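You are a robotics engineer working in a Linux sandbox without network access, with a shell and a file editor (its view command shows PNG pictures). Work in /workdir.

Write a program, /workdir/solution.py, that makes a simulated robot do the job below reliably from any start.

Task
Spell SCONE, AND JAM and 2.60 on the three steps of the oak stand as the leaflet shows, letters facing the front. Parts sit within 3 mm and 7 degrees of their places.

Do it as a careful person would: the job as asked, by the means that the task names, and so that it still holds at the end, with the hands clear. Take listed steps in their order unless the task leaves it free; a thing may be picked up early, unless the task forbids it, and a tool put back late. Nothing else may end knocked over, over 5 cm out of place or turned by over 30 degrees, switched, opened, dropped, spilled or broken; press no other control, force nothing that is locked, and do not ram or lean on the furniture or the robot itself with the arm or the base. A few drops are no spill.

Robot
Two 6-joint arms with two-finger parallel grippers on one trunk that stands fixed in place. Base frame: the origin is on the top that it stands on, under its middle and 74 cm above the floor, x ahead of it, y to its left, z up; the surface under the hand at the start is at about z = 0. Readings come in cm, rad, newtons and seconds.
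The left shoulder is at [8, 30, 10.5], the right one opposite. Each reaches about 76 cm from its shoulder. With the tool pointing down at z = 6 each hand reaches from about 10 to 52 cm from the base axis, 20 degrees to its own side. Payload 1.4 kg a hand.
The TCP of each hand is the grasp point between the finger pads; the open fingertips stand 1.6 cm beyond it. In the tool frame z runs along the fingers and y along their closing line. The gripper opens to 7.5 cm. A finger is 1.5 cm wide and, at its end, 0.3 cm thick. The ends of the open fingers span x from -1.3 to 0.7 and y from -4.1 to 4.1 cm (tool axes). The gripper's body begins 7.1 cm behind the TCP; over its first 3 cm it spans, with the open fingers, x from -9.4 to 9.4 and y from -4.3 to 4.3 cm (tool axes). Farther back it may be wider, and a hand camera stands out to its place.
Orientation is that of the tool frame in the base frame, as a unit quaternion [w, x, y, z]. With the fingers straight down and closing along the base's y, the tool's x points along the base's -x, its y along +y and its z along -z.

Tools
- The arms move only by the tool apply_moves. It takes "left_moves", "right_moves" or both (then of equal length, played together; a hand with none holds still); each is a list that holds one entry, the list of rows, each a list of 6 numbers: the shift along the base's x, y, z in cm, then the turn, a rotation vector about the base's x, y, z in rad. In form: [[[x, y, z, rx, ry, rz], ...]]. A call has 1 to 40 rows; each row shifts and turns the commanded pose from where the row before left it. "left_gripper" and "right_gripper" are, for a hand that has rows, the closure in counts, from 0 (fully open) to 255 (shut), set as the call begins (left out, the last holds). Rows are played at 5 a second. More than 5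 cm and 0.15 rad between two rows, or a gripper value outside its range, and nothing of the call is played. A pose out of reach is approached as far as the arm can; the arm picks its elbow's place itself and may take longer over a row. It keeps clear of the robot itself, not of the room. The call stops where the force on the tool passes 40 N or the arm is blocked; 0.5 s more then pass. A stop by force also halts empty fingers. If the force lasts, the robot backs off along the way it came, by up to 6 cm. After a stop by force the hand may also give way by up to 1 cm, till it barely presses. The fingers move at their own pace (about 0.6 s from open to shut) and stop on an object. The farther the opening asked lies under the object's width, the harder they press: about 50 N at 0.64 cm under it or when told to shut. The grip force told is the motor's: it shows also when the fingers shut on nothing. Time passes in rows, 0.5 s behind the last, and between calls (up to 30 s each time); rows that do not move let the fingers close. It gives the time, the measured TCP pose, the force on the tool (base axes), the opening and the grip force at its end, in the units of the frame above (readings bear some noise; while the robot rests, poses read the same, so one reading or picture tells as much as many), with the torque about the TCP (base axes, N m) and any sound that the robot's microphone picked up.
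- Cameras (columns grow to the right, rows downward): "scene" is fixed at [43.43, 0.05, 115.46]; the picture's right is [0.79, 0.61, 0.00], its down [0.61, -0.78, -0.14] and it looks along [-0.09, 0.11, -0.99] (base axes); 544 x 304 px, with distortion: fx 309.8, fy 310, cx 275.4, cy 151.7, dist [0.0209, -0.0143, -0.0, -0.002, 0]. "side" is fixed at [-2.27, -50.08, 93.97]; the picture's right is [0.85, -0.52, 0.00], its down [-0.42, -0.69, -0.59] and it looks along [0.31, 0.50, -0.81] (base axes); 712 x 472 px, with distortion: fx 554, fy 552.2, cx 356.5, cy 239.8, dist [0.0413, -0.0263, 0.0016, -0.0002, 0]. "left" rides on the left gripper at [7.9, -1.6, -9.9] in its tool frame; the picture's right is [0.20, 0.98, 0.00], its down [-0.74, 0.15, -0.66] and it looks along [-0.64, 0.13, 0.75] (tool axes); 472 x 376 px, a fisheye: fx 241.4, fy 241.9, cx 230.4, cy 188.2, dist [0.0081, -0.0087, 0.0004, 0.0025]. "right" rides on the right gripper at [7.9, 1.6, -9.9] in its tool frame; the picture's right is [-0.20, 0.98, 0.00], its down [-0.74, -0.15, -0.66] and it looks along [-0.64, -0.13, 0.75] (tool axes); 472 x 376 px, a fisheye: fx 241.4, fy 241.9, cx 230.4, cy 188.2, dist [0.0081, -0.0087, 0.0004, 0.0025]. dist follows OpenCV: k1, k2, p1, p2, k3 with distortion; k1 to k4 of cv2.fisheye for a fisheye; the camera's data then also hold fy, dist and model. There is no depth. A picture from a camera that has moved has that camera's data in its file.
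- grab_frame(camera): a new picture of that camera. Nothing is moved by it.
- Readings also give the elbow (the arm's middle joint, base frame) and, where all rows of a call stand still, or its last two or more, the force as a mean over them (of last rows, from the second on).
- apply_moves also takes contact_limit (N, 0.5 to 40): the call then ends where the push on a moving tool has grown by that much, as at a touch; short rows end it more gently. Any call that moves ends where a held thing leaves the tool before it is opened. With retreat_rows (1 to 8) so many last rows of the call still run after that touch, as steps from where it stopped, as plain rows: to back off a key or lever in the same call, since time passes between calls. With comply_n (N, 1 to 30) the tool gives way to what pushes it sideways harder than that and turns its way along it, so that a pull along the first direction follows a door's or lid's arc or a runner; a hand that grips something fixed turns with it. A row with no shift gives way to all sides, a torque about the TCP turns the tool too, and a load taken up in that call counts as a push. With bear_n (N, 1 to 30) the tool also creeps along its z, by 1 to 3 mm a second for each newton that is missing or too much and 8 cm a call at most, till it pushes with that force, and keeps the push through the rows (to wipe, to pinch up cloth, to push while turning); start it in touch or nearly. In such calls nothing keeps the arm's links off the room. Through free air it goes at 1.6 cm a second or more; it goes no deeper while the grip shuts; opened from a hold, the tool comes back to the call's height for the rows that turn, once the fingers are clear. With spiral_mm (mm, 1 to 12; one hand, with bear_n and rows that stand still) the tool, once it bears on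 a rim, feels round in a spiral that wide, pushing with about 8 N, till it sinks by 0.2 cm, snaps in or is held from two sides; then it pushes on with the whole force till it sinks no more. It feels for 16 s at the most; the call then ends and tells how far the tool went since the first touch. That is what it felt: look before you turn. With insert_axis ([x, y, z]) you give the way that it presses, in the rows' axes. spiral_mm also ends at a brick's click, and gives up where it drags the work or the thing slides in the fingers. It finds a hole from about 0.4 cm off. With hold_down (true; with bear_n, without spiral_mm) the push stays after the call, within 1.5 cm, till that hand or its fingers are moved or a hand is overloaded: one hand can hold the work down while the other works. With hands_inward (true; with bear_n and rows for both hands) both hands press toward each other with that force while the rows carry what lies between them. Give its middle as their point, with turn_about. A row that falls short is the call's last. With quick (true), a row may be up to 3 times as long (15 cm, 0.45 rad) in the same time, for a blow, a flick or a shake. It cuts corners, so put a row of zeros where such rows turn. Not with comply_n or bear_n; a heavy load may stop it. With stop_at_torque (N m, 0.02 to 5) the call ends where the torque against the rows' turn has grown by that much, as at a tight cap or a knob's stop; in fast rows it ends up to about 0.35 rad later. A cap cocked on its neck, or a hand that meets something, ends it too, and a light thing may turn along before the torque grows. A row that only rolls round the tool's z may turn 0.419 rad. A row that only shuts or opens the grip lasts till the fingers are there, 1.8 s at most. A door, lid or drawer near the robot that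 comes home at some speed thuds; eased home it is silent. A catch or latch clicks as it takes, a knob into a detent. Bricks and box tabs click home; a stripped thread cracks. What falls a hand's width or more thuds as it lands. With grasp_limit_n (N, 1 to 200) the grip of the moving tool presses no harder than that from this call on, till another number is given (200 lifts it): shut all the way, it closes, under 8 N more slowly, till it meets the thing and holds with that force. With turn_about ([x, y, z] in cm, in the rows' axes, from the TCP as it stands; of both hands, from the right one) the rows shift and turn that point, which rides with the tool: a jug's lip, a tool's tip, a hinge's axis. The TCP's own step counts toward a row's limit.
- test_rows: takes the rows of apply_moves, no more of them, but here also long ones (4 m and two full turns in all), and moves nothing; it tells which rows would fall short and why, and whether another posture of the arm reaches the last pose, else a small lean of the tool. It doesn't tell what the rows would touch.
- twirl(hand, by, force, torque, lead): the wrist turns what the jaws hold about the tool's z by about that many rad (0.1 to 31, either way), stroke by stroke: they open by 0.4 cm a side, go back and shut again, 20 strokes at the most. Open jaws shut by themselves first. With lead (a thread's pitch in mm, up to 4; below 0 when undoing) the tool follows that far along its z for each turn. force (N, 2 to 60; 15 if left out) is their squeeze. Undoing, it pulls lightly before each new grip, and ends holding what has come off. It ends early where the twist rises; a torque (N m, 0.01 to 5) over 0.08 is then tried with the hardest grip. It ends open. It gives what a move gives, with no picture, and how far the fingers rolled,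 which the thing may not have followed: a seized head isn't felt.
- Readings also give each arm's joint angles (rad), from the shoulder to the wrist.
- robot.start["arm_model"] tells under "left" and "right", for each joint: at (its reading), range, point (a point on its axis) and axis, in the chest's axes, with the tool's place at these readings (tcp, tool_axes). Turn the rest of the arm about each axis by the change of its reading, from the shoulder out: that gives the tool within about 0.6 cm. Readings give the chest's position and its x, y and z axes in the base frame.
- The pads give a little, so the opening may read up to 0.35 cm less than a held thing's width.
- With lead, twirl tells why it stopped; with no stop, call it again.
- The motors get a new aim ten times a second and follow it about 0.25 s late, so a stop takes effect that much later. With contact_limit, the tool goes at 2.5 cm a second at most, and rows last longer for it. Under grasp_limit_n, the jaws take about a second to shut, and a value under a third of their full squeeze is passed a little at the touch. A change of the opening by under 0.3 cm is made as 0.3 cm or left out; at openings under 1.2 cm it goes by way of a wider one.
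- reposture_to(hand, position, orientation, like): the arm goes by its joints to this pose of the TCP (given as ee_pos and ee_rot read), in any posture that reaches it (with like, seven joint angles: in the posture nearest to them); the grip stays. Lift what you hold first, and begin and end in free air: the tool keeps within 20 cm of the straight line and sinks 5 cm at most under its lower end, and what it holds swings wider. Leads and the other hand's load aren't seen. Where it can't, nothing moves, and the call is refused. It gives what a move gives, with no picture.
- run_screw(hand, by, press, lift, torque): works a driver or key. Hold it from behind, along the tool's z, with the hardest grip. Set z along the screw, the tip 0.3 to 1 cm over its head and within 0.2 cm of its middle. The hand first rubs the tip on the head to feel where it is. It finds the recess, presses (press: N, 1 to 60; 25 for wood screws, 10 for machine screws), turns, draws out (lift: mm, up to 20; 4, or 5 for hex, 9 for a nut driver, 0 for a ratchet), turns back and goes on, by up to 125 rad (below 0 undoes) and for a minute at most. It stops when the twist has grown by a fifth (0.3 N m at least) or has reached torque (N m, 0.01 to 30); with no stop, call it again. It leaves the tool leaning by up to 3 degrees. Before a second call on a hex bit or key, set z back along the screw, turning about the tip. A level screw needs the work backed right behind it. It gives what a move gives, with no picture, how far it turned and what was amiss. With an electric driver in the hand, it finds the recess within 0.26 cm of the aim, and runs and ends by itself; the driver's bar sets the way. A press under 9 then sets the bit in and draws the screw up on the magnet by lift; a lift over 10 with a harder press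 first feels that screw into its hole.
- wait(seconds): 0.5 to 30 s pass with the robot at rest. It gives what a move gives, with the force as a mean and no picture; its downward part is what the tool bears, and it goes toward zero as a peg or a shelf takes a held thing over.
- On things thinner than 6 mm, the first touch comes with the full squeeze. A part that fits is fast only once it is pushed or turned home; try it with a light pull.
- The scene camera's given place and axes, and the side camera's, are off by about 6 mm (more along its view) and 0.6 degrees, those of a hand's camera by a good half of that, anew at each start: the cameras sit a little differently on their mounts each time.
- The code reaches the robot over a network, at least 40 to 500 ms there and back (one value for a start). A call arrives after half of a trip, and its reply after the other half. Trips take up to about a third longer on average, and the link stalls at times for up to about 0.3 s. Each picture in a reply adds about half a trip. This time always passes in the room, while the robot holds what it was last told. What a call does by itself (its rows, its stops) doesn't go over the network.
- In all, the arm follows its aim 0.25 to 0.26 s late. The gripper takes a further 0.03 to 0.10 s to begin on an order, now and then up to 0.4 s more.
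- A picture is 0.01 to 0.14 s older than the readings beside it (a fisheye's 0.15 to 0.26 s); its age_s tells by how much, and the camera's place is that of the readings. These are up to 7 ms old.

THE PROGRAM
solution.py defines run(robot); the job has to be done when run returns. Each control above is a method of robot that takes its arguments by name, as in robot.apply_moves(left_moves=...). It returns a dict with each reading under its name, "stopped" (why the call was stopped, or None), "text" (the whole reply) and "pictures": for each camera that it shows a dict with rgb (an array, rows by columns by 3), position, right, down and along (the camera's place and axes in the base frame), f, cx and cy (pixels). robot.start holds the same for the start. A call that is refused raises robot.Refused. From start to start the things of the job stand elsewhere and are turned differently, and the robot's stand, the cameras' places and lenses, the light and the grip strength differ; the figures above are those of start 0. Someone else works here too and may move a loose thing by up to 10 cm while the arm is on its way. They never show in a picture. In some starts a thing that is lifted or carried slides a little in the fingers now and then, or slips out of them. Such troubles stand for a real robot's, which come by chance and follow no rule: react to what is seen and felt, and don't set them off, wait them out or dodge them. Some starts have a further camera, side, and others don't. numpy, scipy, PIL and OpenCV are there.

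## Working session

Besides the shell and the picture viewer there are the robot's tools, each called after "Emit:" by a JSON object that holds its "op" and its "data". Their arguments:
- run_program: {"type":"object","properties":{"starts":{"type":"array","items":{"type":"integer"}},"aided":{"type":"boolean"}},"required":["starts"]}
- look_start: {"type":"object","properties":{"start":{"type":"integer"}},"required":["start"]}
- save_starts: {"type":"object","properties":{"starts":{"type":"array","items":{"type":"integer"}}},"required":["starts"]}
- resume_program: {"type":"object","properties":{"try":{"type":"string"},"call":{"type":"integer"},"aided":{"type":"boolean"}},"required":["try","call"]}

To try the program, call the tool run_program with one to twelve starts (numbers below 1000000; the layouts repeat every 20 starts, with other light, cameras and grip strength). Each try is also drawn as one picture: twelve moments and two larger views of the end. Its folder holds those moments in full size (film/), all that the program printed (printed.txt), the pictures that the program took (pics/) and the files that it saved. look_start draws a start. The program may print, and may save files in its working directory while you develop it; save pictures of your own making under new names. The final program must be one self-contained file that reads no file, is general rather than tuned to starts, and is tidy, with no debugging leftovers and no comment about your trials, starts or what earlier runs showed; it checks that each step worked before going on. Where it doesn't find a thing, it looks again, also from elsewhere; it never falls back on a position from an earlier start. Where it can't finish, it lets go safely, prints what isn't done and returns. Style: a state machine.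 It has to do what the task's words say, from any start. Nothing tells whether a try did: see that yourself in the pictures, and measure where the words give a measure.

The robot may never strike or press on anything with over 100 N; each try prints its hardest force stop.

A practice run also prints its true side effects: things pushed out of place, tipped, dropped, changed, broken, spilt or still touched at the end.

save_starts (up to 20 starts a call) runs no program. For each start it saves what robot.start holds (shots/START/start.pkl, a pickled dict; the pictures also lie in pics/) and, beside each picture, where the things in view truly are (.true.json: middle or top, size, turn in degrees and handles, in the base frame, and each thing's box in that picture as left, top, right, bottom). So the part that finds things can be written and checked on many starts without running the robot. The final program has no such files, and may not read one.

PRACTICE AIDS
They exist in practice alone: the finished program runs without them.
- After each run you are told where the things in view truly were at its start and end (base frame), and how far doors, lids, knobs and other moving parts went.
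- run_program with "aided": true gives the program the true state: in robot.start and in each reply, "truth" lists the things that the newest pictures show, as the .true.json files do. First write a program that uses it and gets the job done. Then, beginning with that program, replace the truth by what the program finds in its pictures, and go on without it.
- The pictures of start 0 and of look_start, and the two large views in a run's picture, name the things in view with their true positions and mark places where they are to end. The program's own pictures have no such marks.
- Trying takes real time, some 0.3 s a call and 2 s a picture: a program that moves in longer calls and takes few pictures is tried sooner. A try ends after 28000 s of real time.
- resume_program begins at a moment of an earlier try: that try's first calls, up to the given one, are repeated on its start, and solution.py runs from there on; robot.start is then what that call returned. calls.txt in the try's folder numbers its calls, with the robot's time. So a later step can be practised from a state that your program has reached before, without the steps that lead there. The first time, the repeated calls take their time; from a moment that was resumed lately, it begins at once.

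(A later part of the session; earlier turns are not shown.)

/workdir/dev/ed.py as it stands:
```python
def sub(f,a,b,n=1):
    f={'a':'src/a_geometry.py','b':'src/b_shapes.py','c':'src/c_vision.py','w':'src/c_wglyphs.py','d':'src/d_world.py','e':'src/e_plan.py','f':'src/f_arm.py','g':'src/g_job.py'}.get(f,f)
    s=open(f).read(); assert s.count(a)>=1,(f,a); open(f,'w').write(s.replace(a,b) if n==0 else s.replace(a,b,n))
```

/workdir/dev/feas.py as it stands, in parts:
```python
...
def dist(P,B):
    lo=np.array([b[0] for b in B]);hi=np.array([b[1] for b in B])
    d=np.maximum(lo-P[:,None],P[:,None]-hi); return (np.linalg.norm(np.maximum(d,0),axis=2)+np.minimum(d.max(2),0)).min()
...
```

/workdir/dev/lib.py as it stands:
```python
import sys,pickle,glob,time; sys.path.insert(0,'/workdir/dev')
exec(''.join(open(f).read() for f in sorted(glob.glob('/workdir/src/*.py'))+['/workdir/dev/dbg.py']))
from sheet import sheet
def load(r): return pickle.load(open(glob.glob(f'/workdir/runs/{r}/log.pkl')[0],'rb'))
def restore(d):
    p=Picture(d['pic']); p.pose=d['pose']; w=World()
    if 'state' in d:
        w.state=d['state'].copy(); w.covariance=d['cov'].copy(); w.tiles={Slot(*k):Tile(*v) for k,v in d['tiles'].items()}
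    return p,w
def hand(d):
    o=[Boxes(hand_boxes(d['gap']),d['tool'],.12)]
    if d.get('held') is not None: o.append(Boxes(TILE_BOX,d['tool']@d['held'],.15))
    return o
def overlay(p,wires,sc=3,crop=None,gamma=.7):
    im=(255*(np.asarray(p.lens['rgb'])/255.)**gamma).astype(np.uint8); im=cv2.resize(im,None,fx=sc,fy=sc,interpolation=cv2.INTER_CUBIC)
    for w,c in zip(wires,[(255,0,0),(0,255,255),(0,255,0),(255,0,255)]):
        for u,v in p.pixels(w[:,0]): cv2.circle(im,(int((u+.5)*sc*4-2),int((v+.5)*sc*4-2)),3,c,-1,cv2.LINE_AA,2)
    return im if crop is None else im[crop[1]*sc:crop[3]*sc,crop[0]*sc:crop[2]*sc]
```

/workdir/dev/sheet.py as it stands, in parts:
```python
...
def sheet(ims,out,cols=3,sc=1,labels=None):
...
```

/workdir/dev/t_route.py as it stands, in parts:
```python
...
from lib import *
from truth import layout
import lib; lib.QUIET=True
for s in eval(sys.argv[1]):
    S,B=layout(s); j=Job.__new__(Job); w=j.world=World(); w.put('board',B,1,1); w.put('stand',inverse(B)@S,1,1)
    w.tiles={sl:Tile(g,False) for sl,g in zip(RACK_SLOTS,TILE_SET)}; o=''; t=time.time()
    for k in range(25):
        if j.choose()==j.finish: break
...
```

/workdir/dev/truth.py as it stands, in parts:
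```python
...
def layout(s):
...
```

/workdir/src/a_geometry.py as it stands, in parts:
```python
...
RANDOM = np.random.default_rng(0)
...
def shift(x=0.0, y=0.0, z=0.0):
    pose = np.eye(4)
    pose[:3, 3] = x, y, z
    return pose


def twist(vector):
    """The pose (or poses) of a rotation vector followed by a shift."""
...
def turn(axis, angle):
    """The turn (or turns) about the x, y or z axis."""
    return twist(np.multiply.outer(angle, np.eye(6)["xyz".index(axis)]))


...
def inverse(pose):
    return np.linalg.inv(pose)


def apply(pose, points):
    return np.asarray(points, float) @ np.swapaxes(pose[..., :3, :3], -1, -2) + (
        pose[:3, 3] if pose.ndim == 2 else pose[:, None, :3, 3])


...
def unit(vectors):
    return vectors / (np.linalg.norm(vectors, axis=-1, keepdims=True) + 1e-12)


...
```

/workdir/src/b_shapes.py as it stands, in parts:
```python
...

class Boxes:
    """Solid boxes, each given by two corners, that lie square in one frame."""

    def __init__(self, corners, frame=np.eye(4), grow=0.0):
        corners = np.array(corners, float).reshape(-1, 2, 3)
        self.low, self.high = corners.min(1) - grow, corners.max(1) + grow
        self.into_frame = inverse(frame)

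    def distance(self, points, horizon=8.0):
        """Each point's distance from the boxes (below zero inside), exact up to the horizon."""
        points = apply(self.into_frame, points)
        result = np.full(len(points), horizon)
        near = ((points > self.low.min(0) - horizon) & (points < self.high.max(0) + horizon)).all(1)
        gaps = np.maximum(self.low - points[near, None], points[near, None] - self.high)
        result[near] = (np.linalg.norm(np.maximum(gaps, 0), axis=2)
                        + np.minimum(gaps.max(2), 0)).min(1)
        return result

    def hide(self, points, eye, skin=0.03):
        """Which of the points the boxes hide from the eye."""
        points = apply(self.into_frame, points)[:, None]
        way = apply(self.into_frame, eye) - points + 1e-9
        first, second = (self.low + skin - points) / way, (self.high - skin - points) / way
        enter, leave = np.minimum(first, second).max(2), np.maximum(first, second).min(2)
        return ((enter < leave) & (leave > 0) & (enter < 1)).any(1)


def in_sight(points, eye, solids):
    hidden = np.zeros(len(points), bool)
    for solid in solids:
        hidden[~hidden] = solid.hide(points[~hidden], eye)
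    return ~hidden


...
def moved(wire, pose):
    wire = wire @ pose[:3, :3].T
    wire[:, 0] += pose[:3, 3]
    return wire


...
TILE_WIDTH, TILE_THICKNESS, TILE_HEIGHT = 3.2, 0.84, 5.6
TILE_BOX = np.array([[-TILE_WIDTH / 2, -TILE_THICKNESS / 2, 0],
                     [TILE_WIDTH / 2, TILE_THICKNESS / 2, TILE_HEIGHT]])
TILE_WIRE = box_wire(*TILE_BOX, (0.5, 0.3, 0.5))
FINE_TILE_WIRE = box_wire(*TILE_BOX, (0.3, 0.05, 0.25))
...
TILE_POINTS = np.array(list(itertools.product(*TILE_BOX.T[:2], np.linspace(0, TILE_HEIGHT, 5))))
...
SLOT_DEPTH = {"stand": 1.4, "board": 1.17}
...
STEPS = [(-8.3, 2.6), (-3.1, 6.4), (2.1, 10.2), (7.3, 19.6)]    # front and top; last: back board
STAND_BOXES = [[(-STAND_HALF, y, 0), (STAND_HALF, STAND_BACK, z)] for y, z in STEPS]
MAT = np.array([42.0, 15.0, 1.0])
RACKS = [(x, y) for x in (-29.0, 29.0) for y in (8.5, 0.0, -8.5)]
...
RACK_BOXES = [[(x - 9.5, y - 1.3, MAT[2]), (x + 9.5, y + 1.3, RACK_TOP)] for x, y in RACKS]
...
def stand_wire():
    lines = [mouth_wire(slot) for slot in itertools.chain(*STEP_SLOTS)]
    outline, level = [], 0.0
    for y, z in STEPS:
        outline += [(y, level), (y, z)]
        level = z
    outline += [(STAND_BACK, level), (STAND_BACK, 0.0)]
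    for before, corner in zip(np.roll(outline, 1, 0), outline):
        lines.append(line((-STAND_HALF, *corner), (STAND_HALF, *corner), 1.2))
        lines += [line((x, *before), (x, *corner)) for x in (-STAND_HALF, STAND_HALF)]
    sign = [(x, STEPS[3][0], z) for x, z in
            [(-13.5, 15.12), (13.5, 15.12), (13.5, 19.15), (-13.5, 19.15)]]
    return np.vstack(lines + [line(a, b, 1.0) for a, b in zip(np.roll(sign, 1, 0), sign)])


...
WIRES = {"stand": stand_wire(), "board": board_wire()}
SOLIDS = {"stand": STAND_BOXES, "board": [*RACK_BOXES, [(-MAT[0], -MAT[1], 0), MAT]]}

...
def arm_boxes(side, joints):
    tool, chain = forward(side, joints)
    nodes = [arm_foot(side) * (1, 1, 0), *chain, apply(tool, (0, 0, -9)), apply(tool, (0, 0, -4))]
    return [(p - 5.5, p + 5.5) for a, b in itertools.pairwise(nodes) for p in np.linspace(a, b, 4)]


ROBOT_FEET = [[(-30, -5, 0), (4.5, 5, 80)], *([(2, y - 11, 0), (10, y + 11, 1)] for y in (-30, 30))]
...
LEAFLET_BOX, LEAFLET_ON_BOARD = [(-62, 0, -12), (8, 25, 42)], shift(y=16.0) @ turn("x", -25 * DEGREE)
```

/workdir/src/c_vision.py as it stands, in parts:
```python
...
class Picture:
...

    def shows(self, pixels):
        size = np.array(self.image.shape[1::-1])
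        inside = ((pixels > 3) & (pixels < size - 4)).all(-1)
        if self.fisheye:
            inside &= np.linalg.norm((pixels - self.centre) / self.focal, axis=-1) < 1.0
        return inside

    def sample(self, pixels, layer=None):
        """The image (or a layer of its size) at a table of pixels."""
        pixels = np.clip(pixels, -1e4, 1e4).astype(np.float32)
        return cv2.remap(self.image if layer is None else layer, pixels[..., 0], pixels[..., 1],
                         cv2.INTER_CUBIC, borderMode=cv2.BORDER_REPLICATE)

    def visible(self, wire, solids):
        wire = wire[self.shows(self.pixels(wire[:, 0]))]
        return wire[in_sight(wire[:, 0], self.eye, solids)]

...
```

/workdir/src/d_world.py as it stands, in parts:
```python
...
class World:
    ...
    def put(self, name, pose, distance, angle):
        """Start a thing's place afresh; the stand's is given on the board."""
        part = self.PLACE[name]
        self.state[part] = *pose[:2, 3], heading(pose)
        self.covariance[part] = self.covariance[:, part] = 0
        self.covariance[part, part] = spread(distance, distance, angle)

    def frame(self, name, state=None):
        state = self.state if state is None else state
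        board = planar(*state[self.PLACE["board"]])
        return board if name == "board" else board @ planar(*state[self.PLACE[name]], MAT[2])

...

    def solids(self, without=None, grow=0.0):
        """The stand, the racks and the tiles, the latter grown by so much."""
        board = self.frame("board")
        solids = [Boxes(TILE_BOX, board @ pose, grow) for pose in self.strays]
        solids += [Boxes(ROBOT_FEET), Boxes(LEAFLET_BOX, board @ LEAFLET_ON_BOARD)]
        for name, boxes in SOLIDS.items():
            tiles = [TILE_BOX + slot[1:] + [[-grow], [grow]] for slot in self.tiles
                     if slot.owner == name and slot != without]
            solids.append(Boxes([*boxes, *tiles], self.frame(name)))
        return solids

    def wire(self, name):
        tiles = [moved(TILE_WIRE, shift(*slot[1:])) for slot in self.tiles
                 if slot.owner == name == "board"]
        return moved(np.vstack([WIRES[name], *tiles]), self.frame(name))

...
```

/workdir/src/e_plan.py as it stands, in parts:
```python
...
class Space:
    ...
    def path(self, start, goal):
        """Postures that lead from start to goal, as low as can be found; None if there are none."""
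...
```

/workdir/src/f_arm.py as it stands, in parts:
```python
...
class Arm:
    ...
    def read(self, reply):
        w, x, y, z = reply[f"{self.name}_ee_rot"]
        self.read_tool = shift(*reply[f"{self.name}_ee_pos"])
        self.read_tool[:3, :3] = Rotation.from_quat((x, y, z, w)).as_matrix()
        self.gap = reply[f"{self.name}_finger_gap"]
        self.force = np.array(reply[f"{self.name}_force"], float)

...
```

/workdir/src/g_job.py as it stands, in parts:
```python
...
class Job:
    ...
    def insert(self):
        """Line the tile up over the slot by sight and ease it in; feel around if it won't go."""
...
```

```bash
cd /workdir && cat > /tmp/e.py <<'EOF'
import sys; sys.path.insert(0,'dev')
from ed import sub
sub('b','''    def hide(self, points, eye, skin=0.03):
        """Which of the points the boxes hide from the eye."""
        points = apply(self.into_frame, points)[:, None]
        way = apply(self.into_frame, eye) - points + 1e-9
        first, second = (self.low + skin - points) / way, (self.high - skin - points) / way
        enter, leave = np.minimum(first, second).max(2), np.maximum(first, second).min(2)
        return ((enter < leave) & (leave > 0) & (enter < 1)).any(1)


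def in_sight(points, eye, solids):
    hidden = np.zeros(len(points), bool)
    for solid in solids:
        hidden[~hidden] = solid.hide(points[~hidden], eye)
    return ~hidden
''','''    def depth(self, eye, rays, skin=0.03):
        """After how many of its lengths each ray from the eye meets a box."""
        eye, rays = apply(self.into_frame, eye), self.into_frame[:3, :3] @ rays.T + 1e-9
        depth = np.full(rays.shape[1], FAR_AWAY)
        for low, high in zip(self.low + skin - eye, self.high - skin - eye):
            first, second = low[:, None] / rays, high[:, None] / rays
            enter, leave = np.minimum(first, second).max(0), np.maximum(first, second).min(0)
            np.minimum(depth, enter, out=depth, where=(enter < leave) & (leave > 0))
        return depth


def in_sight(points, eye, solids):
    return np.all([solid.depth(eye, points - eye) > 1 for solid in solids], 0)
''')
sub('b','class Boxes:','FAR_AWAY = 200.0\n\n\nclass Boxes:')
sub('b','''TILE_WIRE = box''','''TILE_SIZE, TILE_MIDDLE = TILE_BOX[1] - TILE_BOX[0], shift(z=TILE_HEIGHT / 2)
TILE_WIRE = box''')
sub('b','''MAT = np''','''SIGN_BOX = [(-13.5, STEPS[3][0] - 0.1, 15.12), (13.5, STEPS[3][0], 19.15)]
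TABLE_BOX = [(-60, -42, -1), (60, 36, 0)]       # about so, from the board
MAT = np''')
sub('b','''    sign = [(x, STEPS[3][0], z) for x, z in
            [(-13.5, 15.12), (13.5, 15.12), (13.5, 19.15), (-13.5, 19.15)]]
''','''    (left, _, low), (right, y, high) = SIGN_BOX
    sign = [(left, y, low), (right, y, low), (right, y, high), (left, y, high)]
''')
sub('b','''SOLIDS = {"stand": STAND_BOXES, "board": [*RACK_BOXES, [(-MAT[0], -MAT[1], 0), MAT]]}''',
'''MAT_BOX = [(-MAT[0], -MAT[1], 0), MAT]
SOLIDS = {"stand": STAND_BOXES, "board": [*RACK_BOXES, MAT_BOX]}''')
sub('c','''    def shows(self, pixels):''','''    def rays(self):
        """The direction of each of a fisheye's pixels, row by row."""
        flat = (np.indices(self.image.shape[:2])[::-1].reshape(2, -1).T - self.centre) / self.focal
        angles = np.linspace(0, 1.5, 200)
        angle = np.interp(np.hypot(*flat.T), angles * np.polyval([*self.dist[3::-1], 1], angles ** 2),
                          angles)
        return np.c_[np.sin(angle)[:, None] * unit(flat), np.cos(angle)] @ self.pose[:3, :3].T

    def shows(self, pixels):''')
EOF
python3 /tmp/e.py; cat > src/d_xloose.py <<'EOF'


# ---------------------------------------------------------------------------------- loose tiles

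def tile_skin(spacing):
    """Points on a tile's six sides about its middle, and their normals times their areas."""
    points, normals = [], []
    for axis, sign in itertools.product(range(3), (-1, 1)):
        counts = np.where(np.arange(3) == axis, 1, np.ceil(TILE_SIZE / spacing))
        grid = np.array(list(itertools.product(*[(np.arange(n) + 0.5) / n - 0.5 for n in counts])))
        normal = sign * np.eye(3)[axis]
        points += list((grid + normal / 2) * TILE_SIZE)
        normals += [normal * TILE_SIZE.prod() / TILE_SIZE[axis] / len(grid)] * len(grid)
    return np.array(points), np.array(normals)


COARSE_SKIN, FINE_SKIN = tile_skin(0.8), tile_skin(0.3)
# How a tile can lie: on its foot, its long edges, its face and its back.
RESTING = np.array([np.eye(4), *turn("y", np.radians([90, -90])), *turn("x", np.radians([90, -90]))])
LOOKALIKES = np.array([np.eye(4), *(turn(axis, np.pi) for axis in "xyz")])


class View:
    """A hand's picture, and in it what has a tile's colour but isn't any of the known things."""

    def __init__(self, picture, world, in_the_way):
        self.picture, self.in_the_way = picture, in_the_way
        board, stand = world.frame("board"), world.frame("stand")
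        solids = [Boxes([TABLE_BOX, *RACK_BOXES], board), Boxes(MAT_BOX, board),
                  Boxes(STAND_BOXES, stand), Boxes(SIGN_BOX, stand), *world.clutter(), *in_the_way]
        self.rays, shape = picture.rays(), picture.image.shape[:2]
        depths = np.array([solid.depth(picture.eye, self.rays) for solid in solids])
        self.depth = depths.min(0).reshape(shape).astype(np.float32)
        behind = np.where(self.depth < FAR_AWAY, depths.argmin(0).reshape(shape), len(solids))
        wood, mat, unknown = behind == 0, behind == 1, behind > 2

        colours = np.log(picture.image + 3)
        colours -= np.median(colours[mat] if mat.any() else colours[0], 0)
        red, green, blue = np.moveaxis(colours, -1, 0)
        red, blue = red - green, blue - green
        unlike_wood = np.where(wood, 5.2 - 8 * red + 14.3 * blue - 3.75 * green, 1)
        unlike_oak = np.minimum(0.27 - red - 0.75 * blue, 0.42 - red) / 0.04
        likeness = np.minimum.reduce([unlike_wood, unlike_oak, (red - 0.12) / 0.05]).clip(-1, 1)
        likeness = np.minimum(likeness, np.clip((green + 1.1) / 0.4, 0, 1)).astype(np.float32)
        for operation, size in ((cv2.MORPH_OPEN, 3), (cv2.MORPH_CLOSE, 5)):
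            likeness = cv2.morphologyEx(likeness, operation, np.ones((size, size)))
        likeness[unknown] = 0
        self.likeness = likeness * (mat.sum() > 300)
        self.layers = cv2.merge([cv2.GaussianBlur(self.likeness, (0, 0), 1.5), self.depth])

    def blobs(self):
        """The places of the patches that are large enough to be a tile's."""
        count, labels = cv2.connectedComponents(
            cv2.morphologyEx(np.uint8(self.likeness > 0.3), cv2.MORPH_OPEN, np.ones((5, 5))))
        places = []
        for label in range(1, count):
            inside = np.flatnonzero(labels == label)
            depth = np.percentile(self.depth.flat[inside], 30)
            if len(inside) * (depth / self.picture.focal[0]) ** 2 > 1.5:
                places.append(self.picture.eye + (depth - 0.8) * self.rays[inside].mean(0))
        return places

    def cover(self, middles, skin):
        """For tiles at these poses: their area in sight, and how much of it is for or against them."""
        points, normals = apply(middles, skin[0]), skin[1] @ np.swapaxes(middles[:, :3, :3], 1, 2)
        way = self.picture.eye - points
        distance, pixels = np.linalg.norm(way, axis=2), self.picture.pixels(points)
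        likeness, depth = np.moveaxis(self.picture.sample(pixels, self.layers), -1, 0)
        area = np.maximum((way * normals).sum(2), 0) * 17 ** 2 / distance ** 3
        area *= self.picture.shows(pixels) & (distance < depth + 0.3)
        return area.sum(1), (area * likeness).sum(1)


def fit_loose_tile(views, place, solids):
    """The pose of a tile's middle near a place that best fills the views' patches, and its merit."""
    def merits(middles, skin):
        points = apply(middles @ inverse(TILE_MIDDLE), TILE_POINTS)
        flat = points.reshape(-1, 3)
        gaps = np.min([flat[:, 2], *(solid.distance(flat, 2.0) for solid in solids)], 0)
        gaps = gaps.reshape(points.shape[:2]).min(1)
        return sum(view.cover(middles, skin)[1] for view in views) - 5 * len(views) * np.abs(gaps)

    count = 3000
    poses = (turn("z", RANDOM.uniform(0, 2 * np.pi, count)) @ twist(RANDOM.normal(size=(count, 6))
             * (0.3, 0.3, 0, 0, 0, 0) * RANDOM.integers(2, size=(count, 1)))
             @ RESTING[RANDOM.integers(len(RESTING), size=count)])
    poses[:, :3, 3] = place + RANDOM.normal(size=(count, 3)) * 1.2
    for scale in np.geomspace(1.0, 0.04, 16):
        scores = merits(poses, COARSE_SKIN if scale > 0.25 else FINE_SKIN)
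        poses = poses[np.argsort(-scores)[:int(5 + 150 * scale ** 2)]]
        if scale < 0.045:
            return poses[0], scores.max()
        count = int(150 + 1500 * scale)
        nudges = RANDOM.normal(size=(count, 6)) * (RANDOM.random((count, 6)) < 0.6)
        parents = poses[RANDOM.integers(len(poses), size=count)]
        poses = np.vstack([poses, parents @ twist(nudges * scale * (0.25, 0.25, 0.25, 0.6, 0.6, 0.6))])
EOF
cat > /tmp/e.py <<'EOF'
import sys; sys.path.insert(0,'dev')
from ed import sub
s=open('src/d_world.py').read(); a=s.index('    def solids(self, without'); b=s.index('    def wire(self')
s=s[:a]+'''    def clutter(self, without=None):
        """The tiles, the leaflet and the robot's own feet."""
        board = self.frame("board")
        solids = [Boxes(ROBOT_FEET), Boxes(LEAFLET_BOX, board @ LEAFLET_ON_BOARD)]
        solids += [Boxes(TILE_BOX, board @ pose) for pose in self.strays]
        for name in SOLIDS:
            tiles = [TILE_BOX + slot[1:] for slot in self.tiles
                     if slot.owner == name and slot != without]
            solids += [Boxes(tiles, self.frame(name))] if tiles else []
        return solids

    def solids(self, without=None):
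        return [Boxes(boxes, self.frame(name)) for name, boxes in SOLIDS.items()] + self.clutter(without)

'''+s[b:]
open('src/d_world.py','w').write(s)
EOF
python3 /tmp/e.py; grep -n "grow" src/*.py | head; cat > dev/t_loose.py <<'EOF'
import sys; sys.path.insert(0,'dev')
from lib import *
import lib; lib.QUIET=True
def cases():
  for r in (40,41,46,52):
    L=[d for d in load('013_start%d'%r) if d['tag']=='drop']
    for c in sorted({d['case'] for d in L}): yield r,c,[d for d in L if d['case']==c]
def views_of(ds):
    out=[]
    for d in ds:
        if not any(d['ok']): continue
        p,w=restore(d); out.append(View(p,w,hand(d)+[Boxes(arm_boxes(-d['side'],d['other']))]))
    return out,w
if __name__=='__main__':
  res={}
  for k,(r,c,ds) in enumerate(cases()):
    if k%2!=int(sys.argv[1]): continue
    t=time.time(); vs,w=views_of(ds); t1=time.time(); tr=ds[-1]['true']
    if tr is None: print(r,c,'no truth'); continue
    cen=np.array(tr['centre']); seeds=[b for v in vs for b in v.blobs()]
    if not seeds: print(r,c,'no seeds'); continue
    seed=min(seeds,key=lambda b:np.linalg.norm(b-cen))
    pose,m=fit_loose_tile(vs[-3:],seed,w.solids()); cov=np.array([v.cover(pose[None],FINE_SKIN) for v in vs])[...,0]
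    res[r,c]=(pose,m)
    print(r,c,ds[0]['name'][:9],'seed %.1f'%np.linalg.norm(seed-cen),'err',(pose[:3,3]-cen).round(2),'tilt %.0f/%.0f'%(np.degrees(np.arccos(abs(pose[2,2]))),min(tr['tilt'],180-tr['tilt'])),'yz %.2f'%abs(pose[2,1]),'m %.0f'%m,'area',cov[:,0].round(),'sh',(cov[:,1]/(cov[:,0]+.1)).round(1),'%.0f+%.0fs'%(t1-t,time.time()-t1),flush=True)
  pickle.dump(res,open(f'/tmp/loose{sys.argv[1]}.pkl','wb'))
EOF
export OMP_NUM_THREADS=1 OPENBLAS_NUM_THREADS=1; python3 dev/t_loose.py 0 > /tmp/o0 2>&1 & python3 dev/t_loose.py 1 > /tmp/o1 2>&1; wait; sort -n -k1,1 -k2,2 /tmp/o0 /tmp/o1
```

```text
src/b_shapes.py:9:    def __init__(self, corners, frame=np.eye(4), grow=0.0):
src/b_shapes.py:11:        self.low, self.high = corners.min(1) - grow, corners.max(1) + grow
src/e_plan.py:128:        widening = 0.2      # how fast the room has to grow on leaving a tight end
src/e_plan.py:134:        def grow(tree, target):
src/e_plan.py:144:            first = grow(one, target)
src/e_plan.py:145:            second = grow(other, first[-1])
40 1 letter s  seed 1.1 err [-0.84 -0.56  0.22] tilt 88/90 yz 1.00 m 24 area [ 3.  8. 10. 16.  7.] sh [0.6 0.7 0.6 0.9 0.6] 1+2s
40 2 letter c  seed 1.1 err [ 0.32 -1.1   0.19] tilt 88/90 yz 1.00 m 45 area [ 7.  9. 15. 20. 18.] sh [0.9 0.9 0.9 0.9 0.8] 1+2s
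40 7 letter n  seed 9.8 err [ 8.95 -1.33  0.15] tilt 6/0 yz 0.00 m -1 area [3. 0. 3. 3. 5.] sh [-0.2  0.   0.2 -0.1 -0.2] 1+2s
40 8 letter d  seed 1.7 err [ 2.63 -1.88  1.75] tilt 6/72 yz 0.03 m 15 area [ 3.  4.  5. 12.  5.] sh [0.5 0.9 0.8 0.6 0.5] 1+2s
40 9 letter j  seed 1.9 err [-0.27 -0.96  0.03] tilt 2/0 yz 0.03 m 17 area [ 2.  6. 12.  6.  7.] sh [0.5 0.8 0.8 0.7 0.4] 1+2s
40 10 letter a  seed 1.4 err [ 0.47 -1.35  0.11] tilt 85/90 yz 0.98 m 44 area [ 4.  9. 15. 19. 20.] sh [0.9 1.  0.9 1.  0.6] 1+2s
40 11 letter m  seed 2.3 err [ 7.08 -0.9  -1.38] tilt 89/0 yz 0.74 m 27 area [ 3. 12.  9. 10.  9.] sh [0.8 0.9 0.9 0.9 0.9] 1+2s
40 12 figure tw seed 1.6 err [-0.79 -1.2   0.19] tilt 87/90 yz 1.00 m 35 area [ 7.  7. 14. 13. 14.] sh [0.8 0.9 0.9 0.9 0.8] 1+2s
40 13 figure si seed 0.7 err [ 0.1  -2.09  0.4 ] tilt 83/88 yz 0.92 m 45 area [ 7.  8. 10. 12. 25.] sh [1.  0.9 0.9 0.9 1. ] 1+2s
40 14 figure no seed 1.3 err [-0.2  -1.01 -0.01] tilt 67/66 yz 0.90 m 31 area [ 6.  7. 12. 11. 13.] sh [0.9 0.8 0.8 0.8 0.9] 1+2s
41 2 letter c  seed 0.8 err [0.88 0.31 0.19] tilt 90/90 yz 0.99 m 19 area [ 7.  6. 15. 12.  9.] sh [ 0.9  0.9  0.9 -0.   0.5] 1+2s
41 3 letter o  seed 1.0 err [1.08 0.13 0.08] tilt 89/90 yz 0.03 m 13 area [3. 3. 9. 7. 6.] sh [0.7 0.6 0.6 0.5 0.6] 1+2s
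41 5 letter e  seed 0.8 err [1.09 0.13 0.17] tilt 90/90 yz 0.00 m 19 area [ 3.  5.  7.  6. 11.] sh [0.6 0.7 0.8 0.8 0.8] 1+2s
41 6 letter a  seed 6.1 err [-5.47  6.   -1.64] tilt 87/0 yz 0.92 m 13 area [ 5.  4.  1. 10.  4.] sh [1.  0.8 0.8 0.9 0.9] 1+2s
41 7 letter n  seed 1.8 err [0.86 0.03 0.05] tilt 2/0 yz 0.00 m 15 area [4. 5. 8. 7. 6.] sh [0.3 0.8 0.8 0.8 0.4] 1+2s
41 8 letter d  seed 0.3 err [ 0.81  0.3  -0.02] tilt 78/77 yz 0.98 m 29 area [ 9.  6. 13. 14. 16.] sh [0.9 0.8 0.9 0.5 0.6] 1+2s
41 9 letter j  seed 1.6 err [-1.05 -1.12  0.63] tilt 67/0 yz 0.83 m 20 area [ 7.  8. 14. 11. 14.] sh [0.1 0.8 0.5 0.1 0.8] 1+2s
46 3 letter o  seed 0.9 err [-0.41  0.49  1.44] tilt 7/0 yz 0.13 m 10 area [ 5.  5.  5.  7. 19.] sh [ 0.6 -0.   0.5  0.4  0.3] 1+2s
46 4 letter n  seed 10.1 err [-7.89 10.04 -1.03] tilt 62/0 yz 0.36 m -2 area [0. 1. 0. 2. 2.] sh [ 0.  -0.9  0.  -0.6 -0.8] 1+2s
46 6 letter a  seed 3.1 err [-1.51  1.57 -0.  ] tilt 0/0 yz 0.00 m -0 area [3. 4. 5. 2. 6.] sh [-0.  -0.1 -0.   0.1 -0. ] 1+2s
46 8 letter d  seed 1.3 err [-1.11  0.29  0.31] tilt 84/90 yz 0.99 m 30 area [ 0.  5. 13. 13. 16.] sh [0.  0.7 1.  0.6 0.6] 1+2s
46 9 letter j  seed 1.0 err [-0.04  1.02  0.15] tilt 89/90 yz 1.00 m 30 area [ 2.  1. 11. 11. 11.] sh [0.7 0.8 0.9 0.9 0.9] 1+2s
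46 10 letter a  seed 1.2 err [-1.01  1.77  0.02] tilt 90/90 yz 0.02 m 19 area [ 0.  2.  6. 12.  7.] sh [0.2 0.7 0.7 0.8 0.8] 1+2s
46 11 letter m  seed 1.2 err [-1.14  0.72  0.07] tilt 89/90 yz 1.00 m 27 area [ 8.  8. 13. 13. 12.] sh [0.8 0.9 0.8 0.8 0.5] 1+2s
46 12 figure tw seed 0.9 err [0.55 1.1  0.19] tilt 86/90 yz 1.00 m 21 area [ 6.  5. 11. 12.  7.] sh [0.8 0.8 0.6 0.9 0.5] 1+2s
46 13 figure si seed 0.9 err [0.14 0.85 0.17] tilt 60/61 yz 0.86 m 24 area [ 7.  6. 11. 18. 18.] sh [ 0.7  0.9  0.9  0.9 -0.1] 1+2s
46 14 figure no seed 2.1 err [1.06 1.26 0.01] tilt 1/0 yz 0.01 m 15 area [ 7.  3.  4.  7. 12.] sh [0.8 0.7 0.3 0.8 0.7] 1+2s
52 1 letter s  seed 1.5 err [1.62 1.   0.1 ] tilt 89/90 yz 1.00 m 26 area [ 6.  4. 13. 10. 10.] sh [0.9 0.7 0.9 0.7 0.8] 1+2s
52 5 letter e  seed 1.6 err [-1.22  1.07  0.07] tilt 74/73 yz 0.96 m 39 area [10.  8. 12. 18. 16.] sh [0.8 0.9 0.8 0.9 0.9] 1+2s
52 6 letter a  seed 11.5 err [-11.97   0.27  -1.54] tilt 72/0 yz 0.95 m 18 area [0. 3. 9. 8. 7.] sh [ 0.  -0.1  0.9  0.7  0.6] 1+2s
52 7 letter n  seed 1.1 err [-0.6   0.59  0.24] tilt 89/90 yz 1.00 m 35 area [ 6.  6. 13. 11. 15.] sh [0.9 0.9 0.9 0.9 0.8] 1+2s
52 10 letter a  seed 1.1 err [1.22 1.05 0.06] tilt 89/90 yz 0.05 m 17 area [ 3.  1.  4. 10.  9.] sh [0.7 0.6 0.6 0.7 0.7] 1+2s
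52 12 figure tw seed 0.7 err [0.32 0.2  0.5 ] tilt 89/90 yz 0.96 m 13 area [ 6.  4. 12. 12.] sh [0.9 0.4 0.9 0. ] 1+2s
52 13 figure si seed 2.4 err [1.3  1.09 0.07] tilt 2/0 yz 0.02 m 16 area [ 2.  6.  4. 13.  6.] sh [0.8 0.9 0.6 0.8 0.7] 1+2s
```

```bash
cd /workdir && cat > /tmp/e.py <<'EOF'
s=open('dev/t_loose.py').read()
s=s.replace('''def views_of(ds):
    out=[]
    for d in ds:
        if not any(d['ok']): continue
        p,w=restore(d); out''','''from truth import layout
def views_of(ds,r):
    out=[]; S,B=layout(r)
    for d in ds:
        if not any(d['ok']): continue
        p,w=restore(d); X=B@inverse(w.frame('board')); p.pose=X@p.pose; d=dict(d,tool=X@d['tool']); w.put('board',B,1,1); out''').replace('views_of(ds);','views_of(ds,r);')
s=s.replace("    cen=np.array(tr['centre'])","    if (r,c) in BAD: continue\n    cen=np.array(tr['centre'])").replace("def cases","BAD=[(40,7),(40,11),(41,6),(46,4),(46,6),(52,6)]\ndef cases")
open('dev/t_loose.py','w').write(s)
EOF
python3 /tmp/e.py; export OMP_NUM_THREADS=1 OPENBLAS_NUM_THREADS=1; python3 dev/t_loose.py 0 > /tmp/o0 2>&1 & python3 dev/t_loose.py 1 > /tmp/o1 2>&1; wait; sort -n -k1,1 -k2,2 /tmp/o0 /tmp/o1 | cut -c1-100
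```

```text
40 1 letter s  seed 0.5 err [-0.09  0.05  0.18] tilt 88/90 yz 1.00 m 24 area [ 3.  8. 10. 15.  7.] s
40 2 letter c  seed 0.6 err [-0.06  0.06  0.2 ] tilt 90/90 yz 1.00 m 45 area [ 7.  9. 15. 20. 19.] s
40 8 letter d  seed 0.7 err [ 2.03 -0.55  1.78] tilt 7/72 yz 0.03 m 15 area [ 3.  4.  5. 12.  5.] sh
40 9 letter j  seed 1.2 err [-0.05  0.04  0.03] tilt 2/0 yz 0.02 m 17 area [ 2.  6. 12.  6.  7.] sh 
40 10 letter a  seed 1.0 err [ 0.14 -0.14  0.1 ] tilt 85/90 yz 0.99 m 44 area [ 4.  9. 14. 19. 20.] 
40 12 figure tw seed 0.5 err [-0.    0.06  0.14] tilt 88/90 yz 1.00 m 35 area [ 7.  7. 14. 13. 14.] 
40 13 figure si seed 0.8 err [ 1.23 -0.81  0.36] tilt 83/88 yz 0.94 m 45 area [ 7.  8. 10. 12. 25.] 
40 14 figure no seed 0.9 err [-0.09 -0.06  0.01] tilt 66/66 yz 0.89 m 31 area [ 6.  7. 12. 11. 13.] 
41 2 letter c  seed 0.2 err [-0.02  0.06  0.1 ] tilt 89/90 yz 1.00 m 19 area [ 8.  6. 15. 12.  9.] s
41 3 letter o  seed 0.4 err [-0.08 -0.11  0.09] tilt 88/90 yz 0.01 m 13 area [3. 3. 9. 6. 6.] sh [0.
41 5 letter e  seed 0.5 err [ 0.07 -0.02  0.18] tilt 90/90 yz 0.01 m 19 area [ 3.  5.  7.  6. 11.] s
41 7 letter n  seed 1.4 err [ 0.03 -0.11  0.05] tilt 2/0 yz 0.00 m 15 area [4. 5. 8. 7. 6.] sh [0.3 
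41 8 letter d  seed 0.2 err [ 0.09  0.04 -0.01] tilt 77/77 yz 0.97 m 29 area [ 9.  6. 13. 14. 16.] s
41 9 letter j  seed 1.8 err [ 0.07 -0.08  0.04] tilt 1/0 yz 0.00 m 20 area [ 3.  5.  8.  6. 10.] sh 
46 3 letter o  seed 1.0 err [0.07 0.17 1.13] tilt 35/0 yz 0.58 m 10 area [ 2.  8.  5.  7. 12.] sh [ 
46 8 letter d  seed 0.5 err [-0.05 -0.01  0.39] tilt 86/90 yz 0.99 m 30 area [ 0.  5. 13. 13. 16.] s
46 9 letter j  seed 0.6 err [ 0.04 -0.02  0.16] tilt 89/90 yz 1.00 m 30 area [ 2.  1. 11. 11. 11.] s
46 10 letter a  seed 0.4 err [ 0.04 -0.01  0.01] tilt 90/90 yz 0.03 m 19 area [ 0.  2.  6. 12.  7.] 
46 11 letter m  seed 0.6 err [ 0.02 -0.05  0.09] tilt 89/90 yz 1.00 m 27 area [ 8.  8. 13. 13. 12.] 
46 12 figure tw seed 0.5 err [-0.09  0.01  0.19] tilt 87/90 yz 1.00 m 21 area [ 6.  5. 11. 12.  7.] 
46 13 figure si seed 0.1 err [-0.07 -0.08  0.16] tilt 60/61 yz 0.87 m 24 area [ 7.  6. 11. 18. 18.] 
46 14 figure no seed 1.7 err [ 0.04 -0.04  0.  ] tilt 1/0 yz 0.01 m 15 area [ 7.  3.  4.  7. 12.] sh
52 1 letter s  seed 0.7 err [-0.16 -0.1   0.11] tilt 90/90 yz 1.00 m 26 area [ 6.  4. 13.  9. 10.] s
52 5 letter e  seed 0.2 err [-0.09  0.07  0.09] tilt 74/73 yz 0.96 m 39 area [10.  8. 12. 18. 16.] s
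52 7 letter n  seed 0.6 err [-0.05 -0.01  0.21] tilt 89/90 yz 1.00 m 35 area [ 6.  6. 13. 11. 15.] s
52 10 letter a  seed 0.5 err [-0.07 -0.12  0.05] tilt 89/90 yz 0.05 m 17 area [ 3.  1.  4. 10.  9.] 
52 12 figure tw seed 0.8 err [-0.16 -0.07  0.56] tilt 90/90 yz 0.94 m 13 area [ 5.  4. 12. 11.] sh [
52 13 figure si seed 1.4 err [-0.    0.06  0.02] tilt 1/0 yz 0.02 m 16 area [ 2.  6.  4. 13.  6.] sh
```

```bash
cd /workdir && cat > dev/v_loose.py <<'EOF'
import sys; sys.path.insert(0,'dev')
from t_loose import *
res={**pickle.load(open('/tmp/loose0.pkl','rb')),**pickle.load(open('/tmp/loose1.pkl','rb'))}
want=eval(sys.argv[1]); ims=[];lab=[]
for r,c,ds in cases():
    if (r,c) not in want: continue
    vs,w=views_of(ds,r); pose=res[r,c][0]
    for v in vs[-3:]:
        p=v.picture; u=p.pixels(pose[None,:3,3])[0].astype(int); x0,y0=max(u[0]-52,0),max(u[1]-52,0); crop=(x0,y0,x0+104,y0+104)
        wire=p.visible(moved(TILE_WIRE,pose@inverse(TILE_MIDDLE)),[Boxes(TILE_BOX,pose@inverse(TILE_MIDDLE))])
        a=overlay(p,[wire],3,crop); p.lens=dict(p.lens,rgb=np.repeat(((v.likeness+1)*127)[...,None],3,2).astype(np.uint8))
        for im in (a,overlay(p,[wire],3,crop,1)):
            o=np.zeros((312,312,3),np.uint8); o[:im.shape[0],:im.shape[1]]=im; ims.append(o); lab.append(f'{r}/{c}')
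sheet(ims,'v/a.png',6,1,lab)
EOF
export OMP_NUM_THREADS=1 OPENBLAS_NUM_THREADS=1; python3 dev/v_loose.py "[(40,8),(40,13),(46,3),(46,8),(52,12)]"
```

```text
(no output)
```

View /workdir/v/a.png

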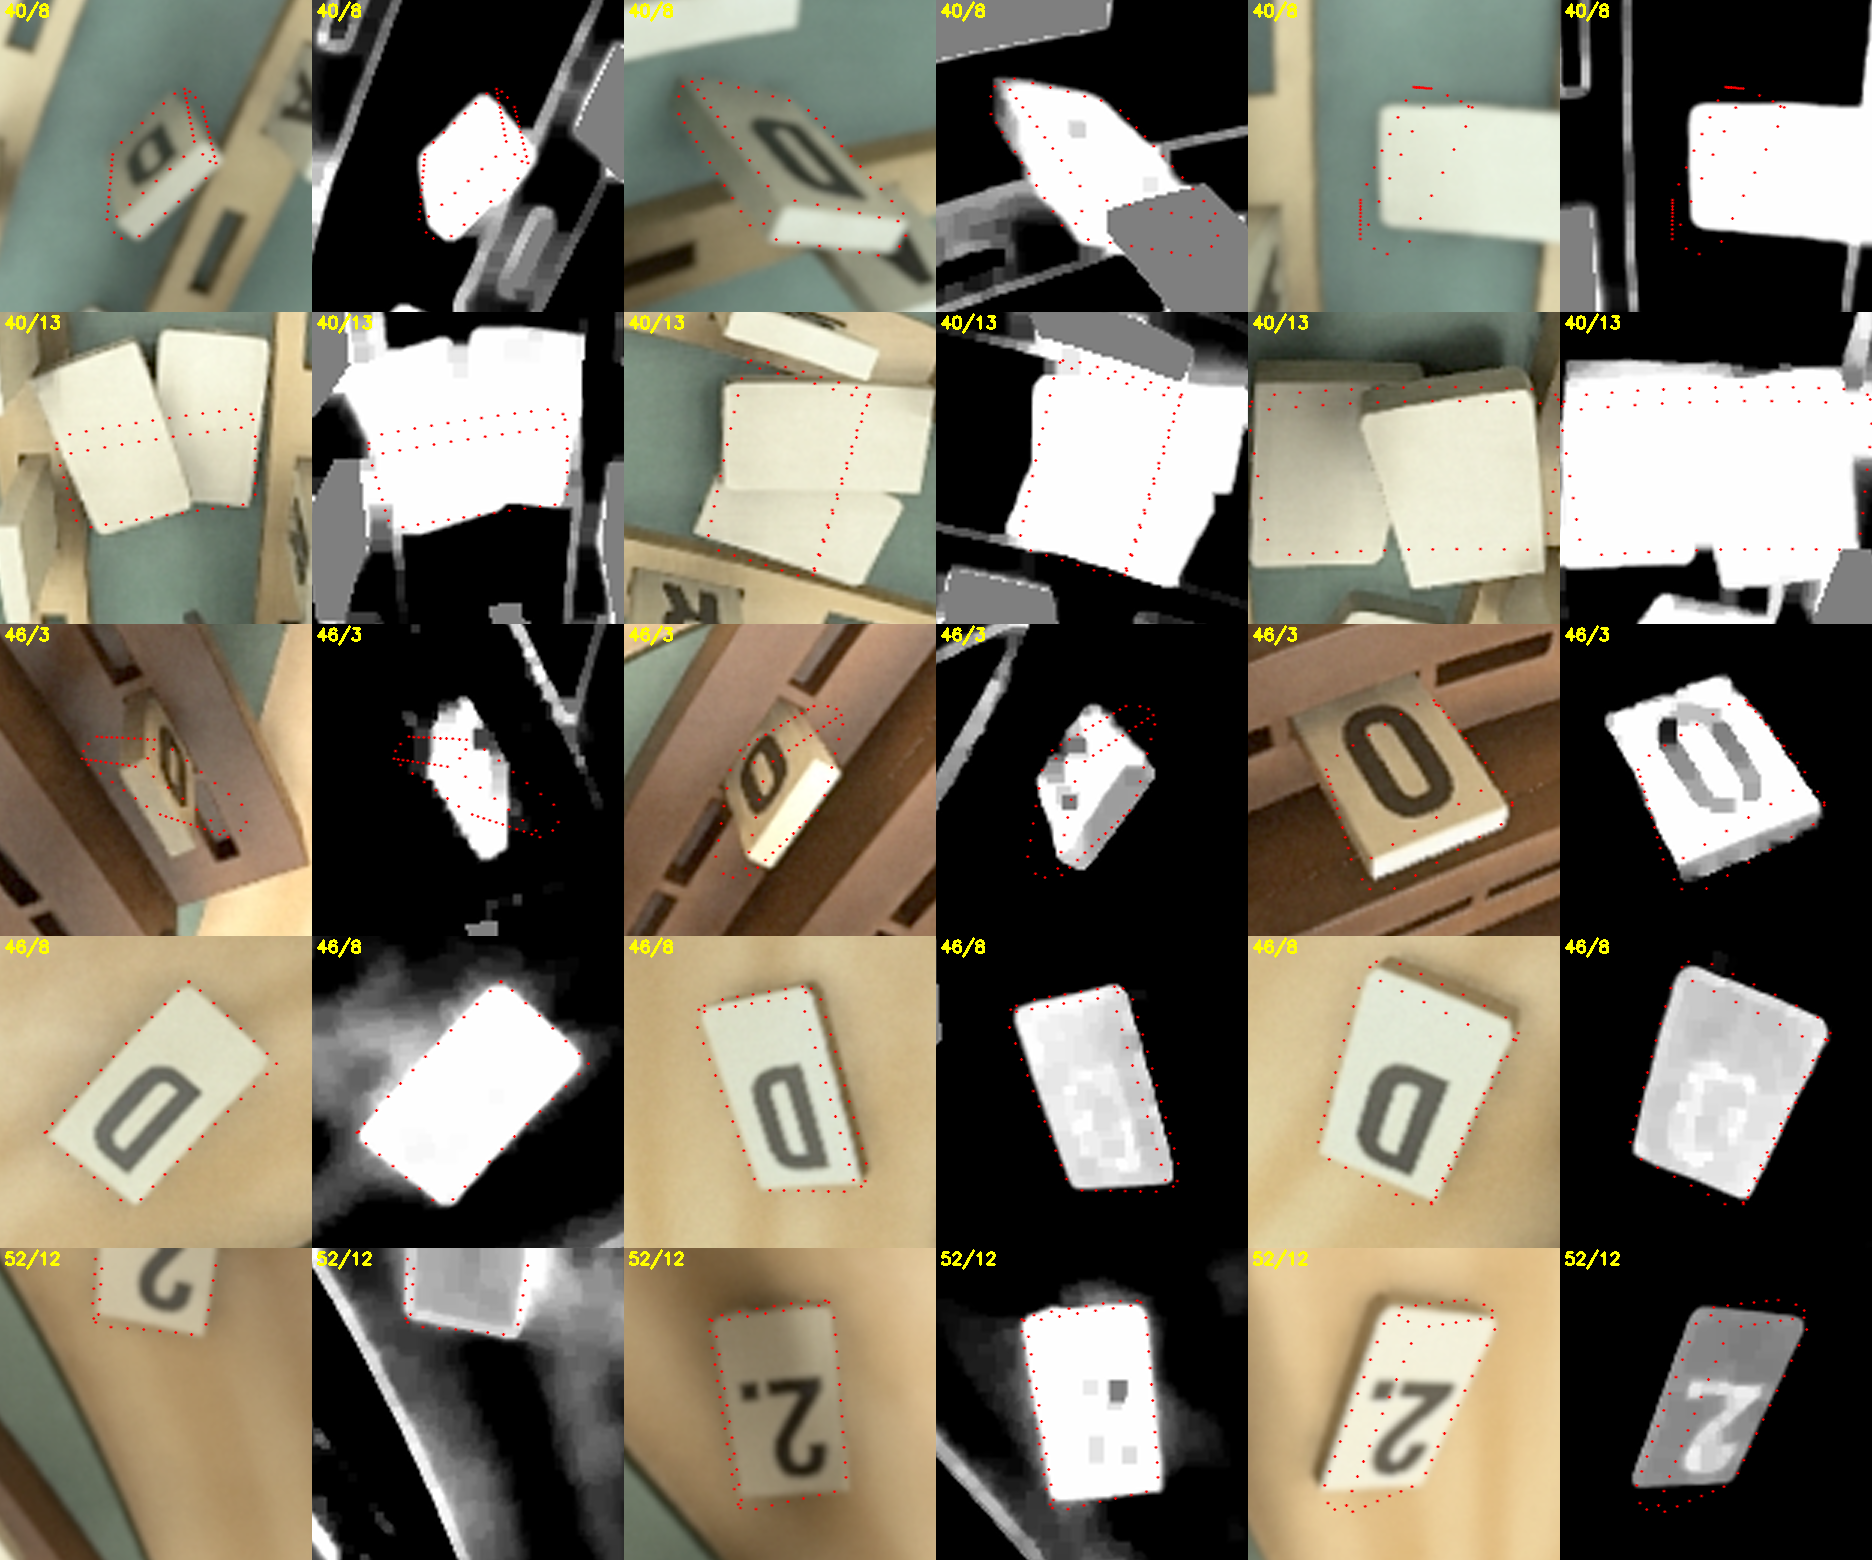

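```bash
cd /workdir && cat > /tmp/e.py <<'EOF'
s=open('src/d_xloose.py').read(); a=s.index('def fit_loose_tile')
s=s[:a]+'''def resting(orientations, x, y, level):
    """The poses of tiles' middles, so turned, whose lowest corners are at that level."""
    middles = np.array(orientations)
    middles[..., 0, 3], middles[..., 1, 3] = x, y
    middles[..., 2, 3] = level + np.abs(middles[..., 2, :3]) @ TILE_SIZE / 2
    return middles


def fit_loose_tile(views, place, solids, flush):
    """The pose of a tile's middle near a place that best fills the views' patches, and its merit.

    With `flush`, the tile lies square on a level top; else it may lean in any way.
    """
    def merits(middles, skin):
        points = apply(middles @ inverse(TILE_MIDDLE), TILE_POINTS)
        flat = points.reshape(-1, 3)
        gaps = np.min([flat[:, 2], *(solid.distance(flat, 2.0) for solid in solids)], 0)
        gaps = np.abs(gaps.reshape(points.shape[:2]).min(1))
        return sum(view.cover(middles, skin)[1] - 5 * gaps for view in views)

    def jolts(count, size):
        sizes = np.array([0.25, 0.25, 0.25, 0.6, 0.6, 0.6]) * ((0, 0, 1, 1, 1, 0) if flush else 1)
        return twist(size * sizes * RANDOM.normal(size=(count, 6)) * (RANDOM.random((count, 6)) < 0.7))

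    count, levels = 4000, LEVELS[(LEVELS > place[2] - 6.5) & (LEVELS < place[2] + 2)]
    poses = resting(turn("z", RANDOM.uniform(0, 2 * np.pi, count)) @ jolts(count, 1.5)
                    @ RANDOM.choice(RESTING, count), *RANDOM.normal(place[:2], 1.2, (count, 2)).T,
                    RANDOM.choice([0, *levels], count))
    for size in np.geomspace(1.0, 0.04, 16):
        scores = merits(poses, COARSE_SKIN if size > 0.25 else FINE_SKIN)
        poses = poses[np.argsort(-scores)[:int(5 + 150 * size ** 2)]]
        parents = RANDOM.choice(poses, int(150 + 1500 * size))
        children = jolts(len(parents), size)
        children[:, :3, :3] = children[:, :3, :3] @ parents[:, :3, :3]
        children[:, :3, 3] += parents[:, :3, 3]
        poses = np.vstack([poses, children])
    return poses[0], scores.max()
'''
s=s.replace('LOOKALIKES =','LEVELS = MAT[2] + np.array([0, SLOT_DEPTH["board"], *(z for _, z in STEPS)])\nLOOKALIKES =')
open('src/d_xloose.py','w').write(s)
s=open('dev/t_loose.py').read()
s=s.replace("pose,m=fit_loose_tile(vs[-3:],seed,w.solids());","A=[fit_loose_tile(vs[-3:],seed,w.solids(),f) for f in (1,0)]; pose,m=A[int(A[0][1]<.85*A[1][1])];").replace("'m %.0f'%m","'m %.1f %.1f %.2f'%(A[0][1],A[1][1],A[0][1]/A[1][1])")
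open('dev/t_loose.py','w').write(s)
EOF
python3 /tmp/e.py; export OMP_NUM_THREADS=1 OPENBLAS_NUM_THREADS=1; python3 dev/t_loose.py 0 > /tmp/o0 2>&1 & python3 dev/t_loose.py 1 > /tmp/o1 2>&1; wait; sort -n -k1,1 -k2,2 /tmp/o0 /tmp/o1 | sed 's/area.*//'
```

```text
40 1 letter s  seed 0.5 err [-0.05  0.06  0.02] tilt 90/90 yz 1.00 m 24.3 24.5 0.99 
40 2 letter c  seed 0.6 err [0.03 0.09 0.02] tilt 90/90 yz 1.00 m 44.9 45.3 0.99 
40 8 letter d  seed 0.7 err [ 2.01 -0.62  1.6 ] tilt 0/72 yz 0.00 m 14.2 15.1 0.94 
40 9 letter j  seed 1.2 err [-0.05  0.01 -0.  ] tilt 0/0 yz 0.00 m 16.9 17.1 0.99 
40 10 letter a  seed 1.0 err [ 0.18 -0.1  -0.38] tilt 90/90 yz 1.00 m 41.6 43.9 0.95 
40 12 figure tw seed 0.5 err [-0.01  0.09  0.02] tilt 90/90 yz 1.00 m 35.1 35.4 0.99 
40 13 figure si seed 0.8 err [ 1.14 -0.57  0.19] tilt 90/88 yz 1.00 m 43.4 45.5 0.95 
40 14 figure no seed 0.9 err [-0.08 -0.08 -0.  ] tilt 66/66 yz 0.90 m 21.6 31.2 0.69 
41 2 letter c  seed 0.2 err [0.03 0.05 0.02] tilt 90/90 yz 1.00 m 18.4 18.5 0.99 
41 3 letter o  seed 0.4 err [-0.02 -0.11  0.  ] tilt 90/90 yz 0.00 m 12.8 12.8 1.00 
41 5 letter e  seed 0.5 err [ 0.09 -0.02  0.  ] tilt 90/90 yz 0.00 m 18.7 19.1 0.98 
41 7 letter n  seed 1.4 err [ 0.03 -0.1   0.  ] tilt 0/0 yz 0.00 m 14.7 14.8 0.99 
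41 8 letter d  seed 0.2 err [0.02 0.11 0.49] tilt 90/77 yz 1.00 m 25.5 28.6 0.89 
41 9 letter j  seed 1.8 err [ 0.08 -0.07  0.  ] tilt 0/0 yz 0.00 m 20.0 20.1 1.00 
46 3 letter o  seed 1.0 err [-0.02 -0.01  1.4 ] tilt 0/0 yz 0.00 m 9.1 10.3 0.88 
46 8 letter d  seed 0.5 err [-0.07 -0.09  0.02] tilt 90/90 yz 1.00 m 29.1 30.1 0.97 
46 9 letter j  seed 0.6 err [ 0.05 -0.04  0.02] tilt 90/90 yz 1.00 m 29.3 29.7 0.98 
46 10 letter a  seed 0.4 err [ 0.03 -0.    0.  ] tilt 90/90 yz 0.00 m 19.2 19.4 0.99 
46 11 letter m  seed 0.6 err [ 0.04 -0.03  0.02] tilt 90/90 yz 1.00 m 27.2 27.2 1.00 
46 12 figure tw seed 0.5 err [-0.06 -0.01  0.02] tilt 90/90 yz 1.00 m 20.4 20.8 0.98 
46 13 figure si seed 0.1 err [-0.09 -0.07  0.15] tilt 60/61 yz 0.87 m 15.2 24.3 0.62 
46 14 figure no seed 1.7 err [ 0.06 -0.04  0.  ] tilt 0/0 yz 0.00 m 15.3 15.2 1.00 
52 1 letter s  seed 0.7 err [-0.06 -0.1   0.02] tilt 90/90 yz 1.00 m 25.9 25.9 1.00 
52 5 letter e  seed 0.2 err [-0.13  0.18  0.39] tilt 90/73 yz 1.00 m 36.0 39.5 0.91 
52 7 letter n  seed 0.6 err [-0.05 -0.05  0.02] tilt 90/90 yz 1.00 m 34.6 35.1 0.98 
52 10 letter a  seed 0.5 err [-0.05 -0.13  0.  ] tilt 90/90 yz 0.00 m 17.2 17.4 0.99 
52 12 figure tw seed 0.8 err [-0.15  0.12  0.02] tilt 90/90 yz 1.00 m 11.8 13.1 0.90 
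52 13 figure si seed 1.4 err [-0.02  0.07 -0.  ] tilt 0/0 yz 0.00 m 16.3 16.5 0.99 
```

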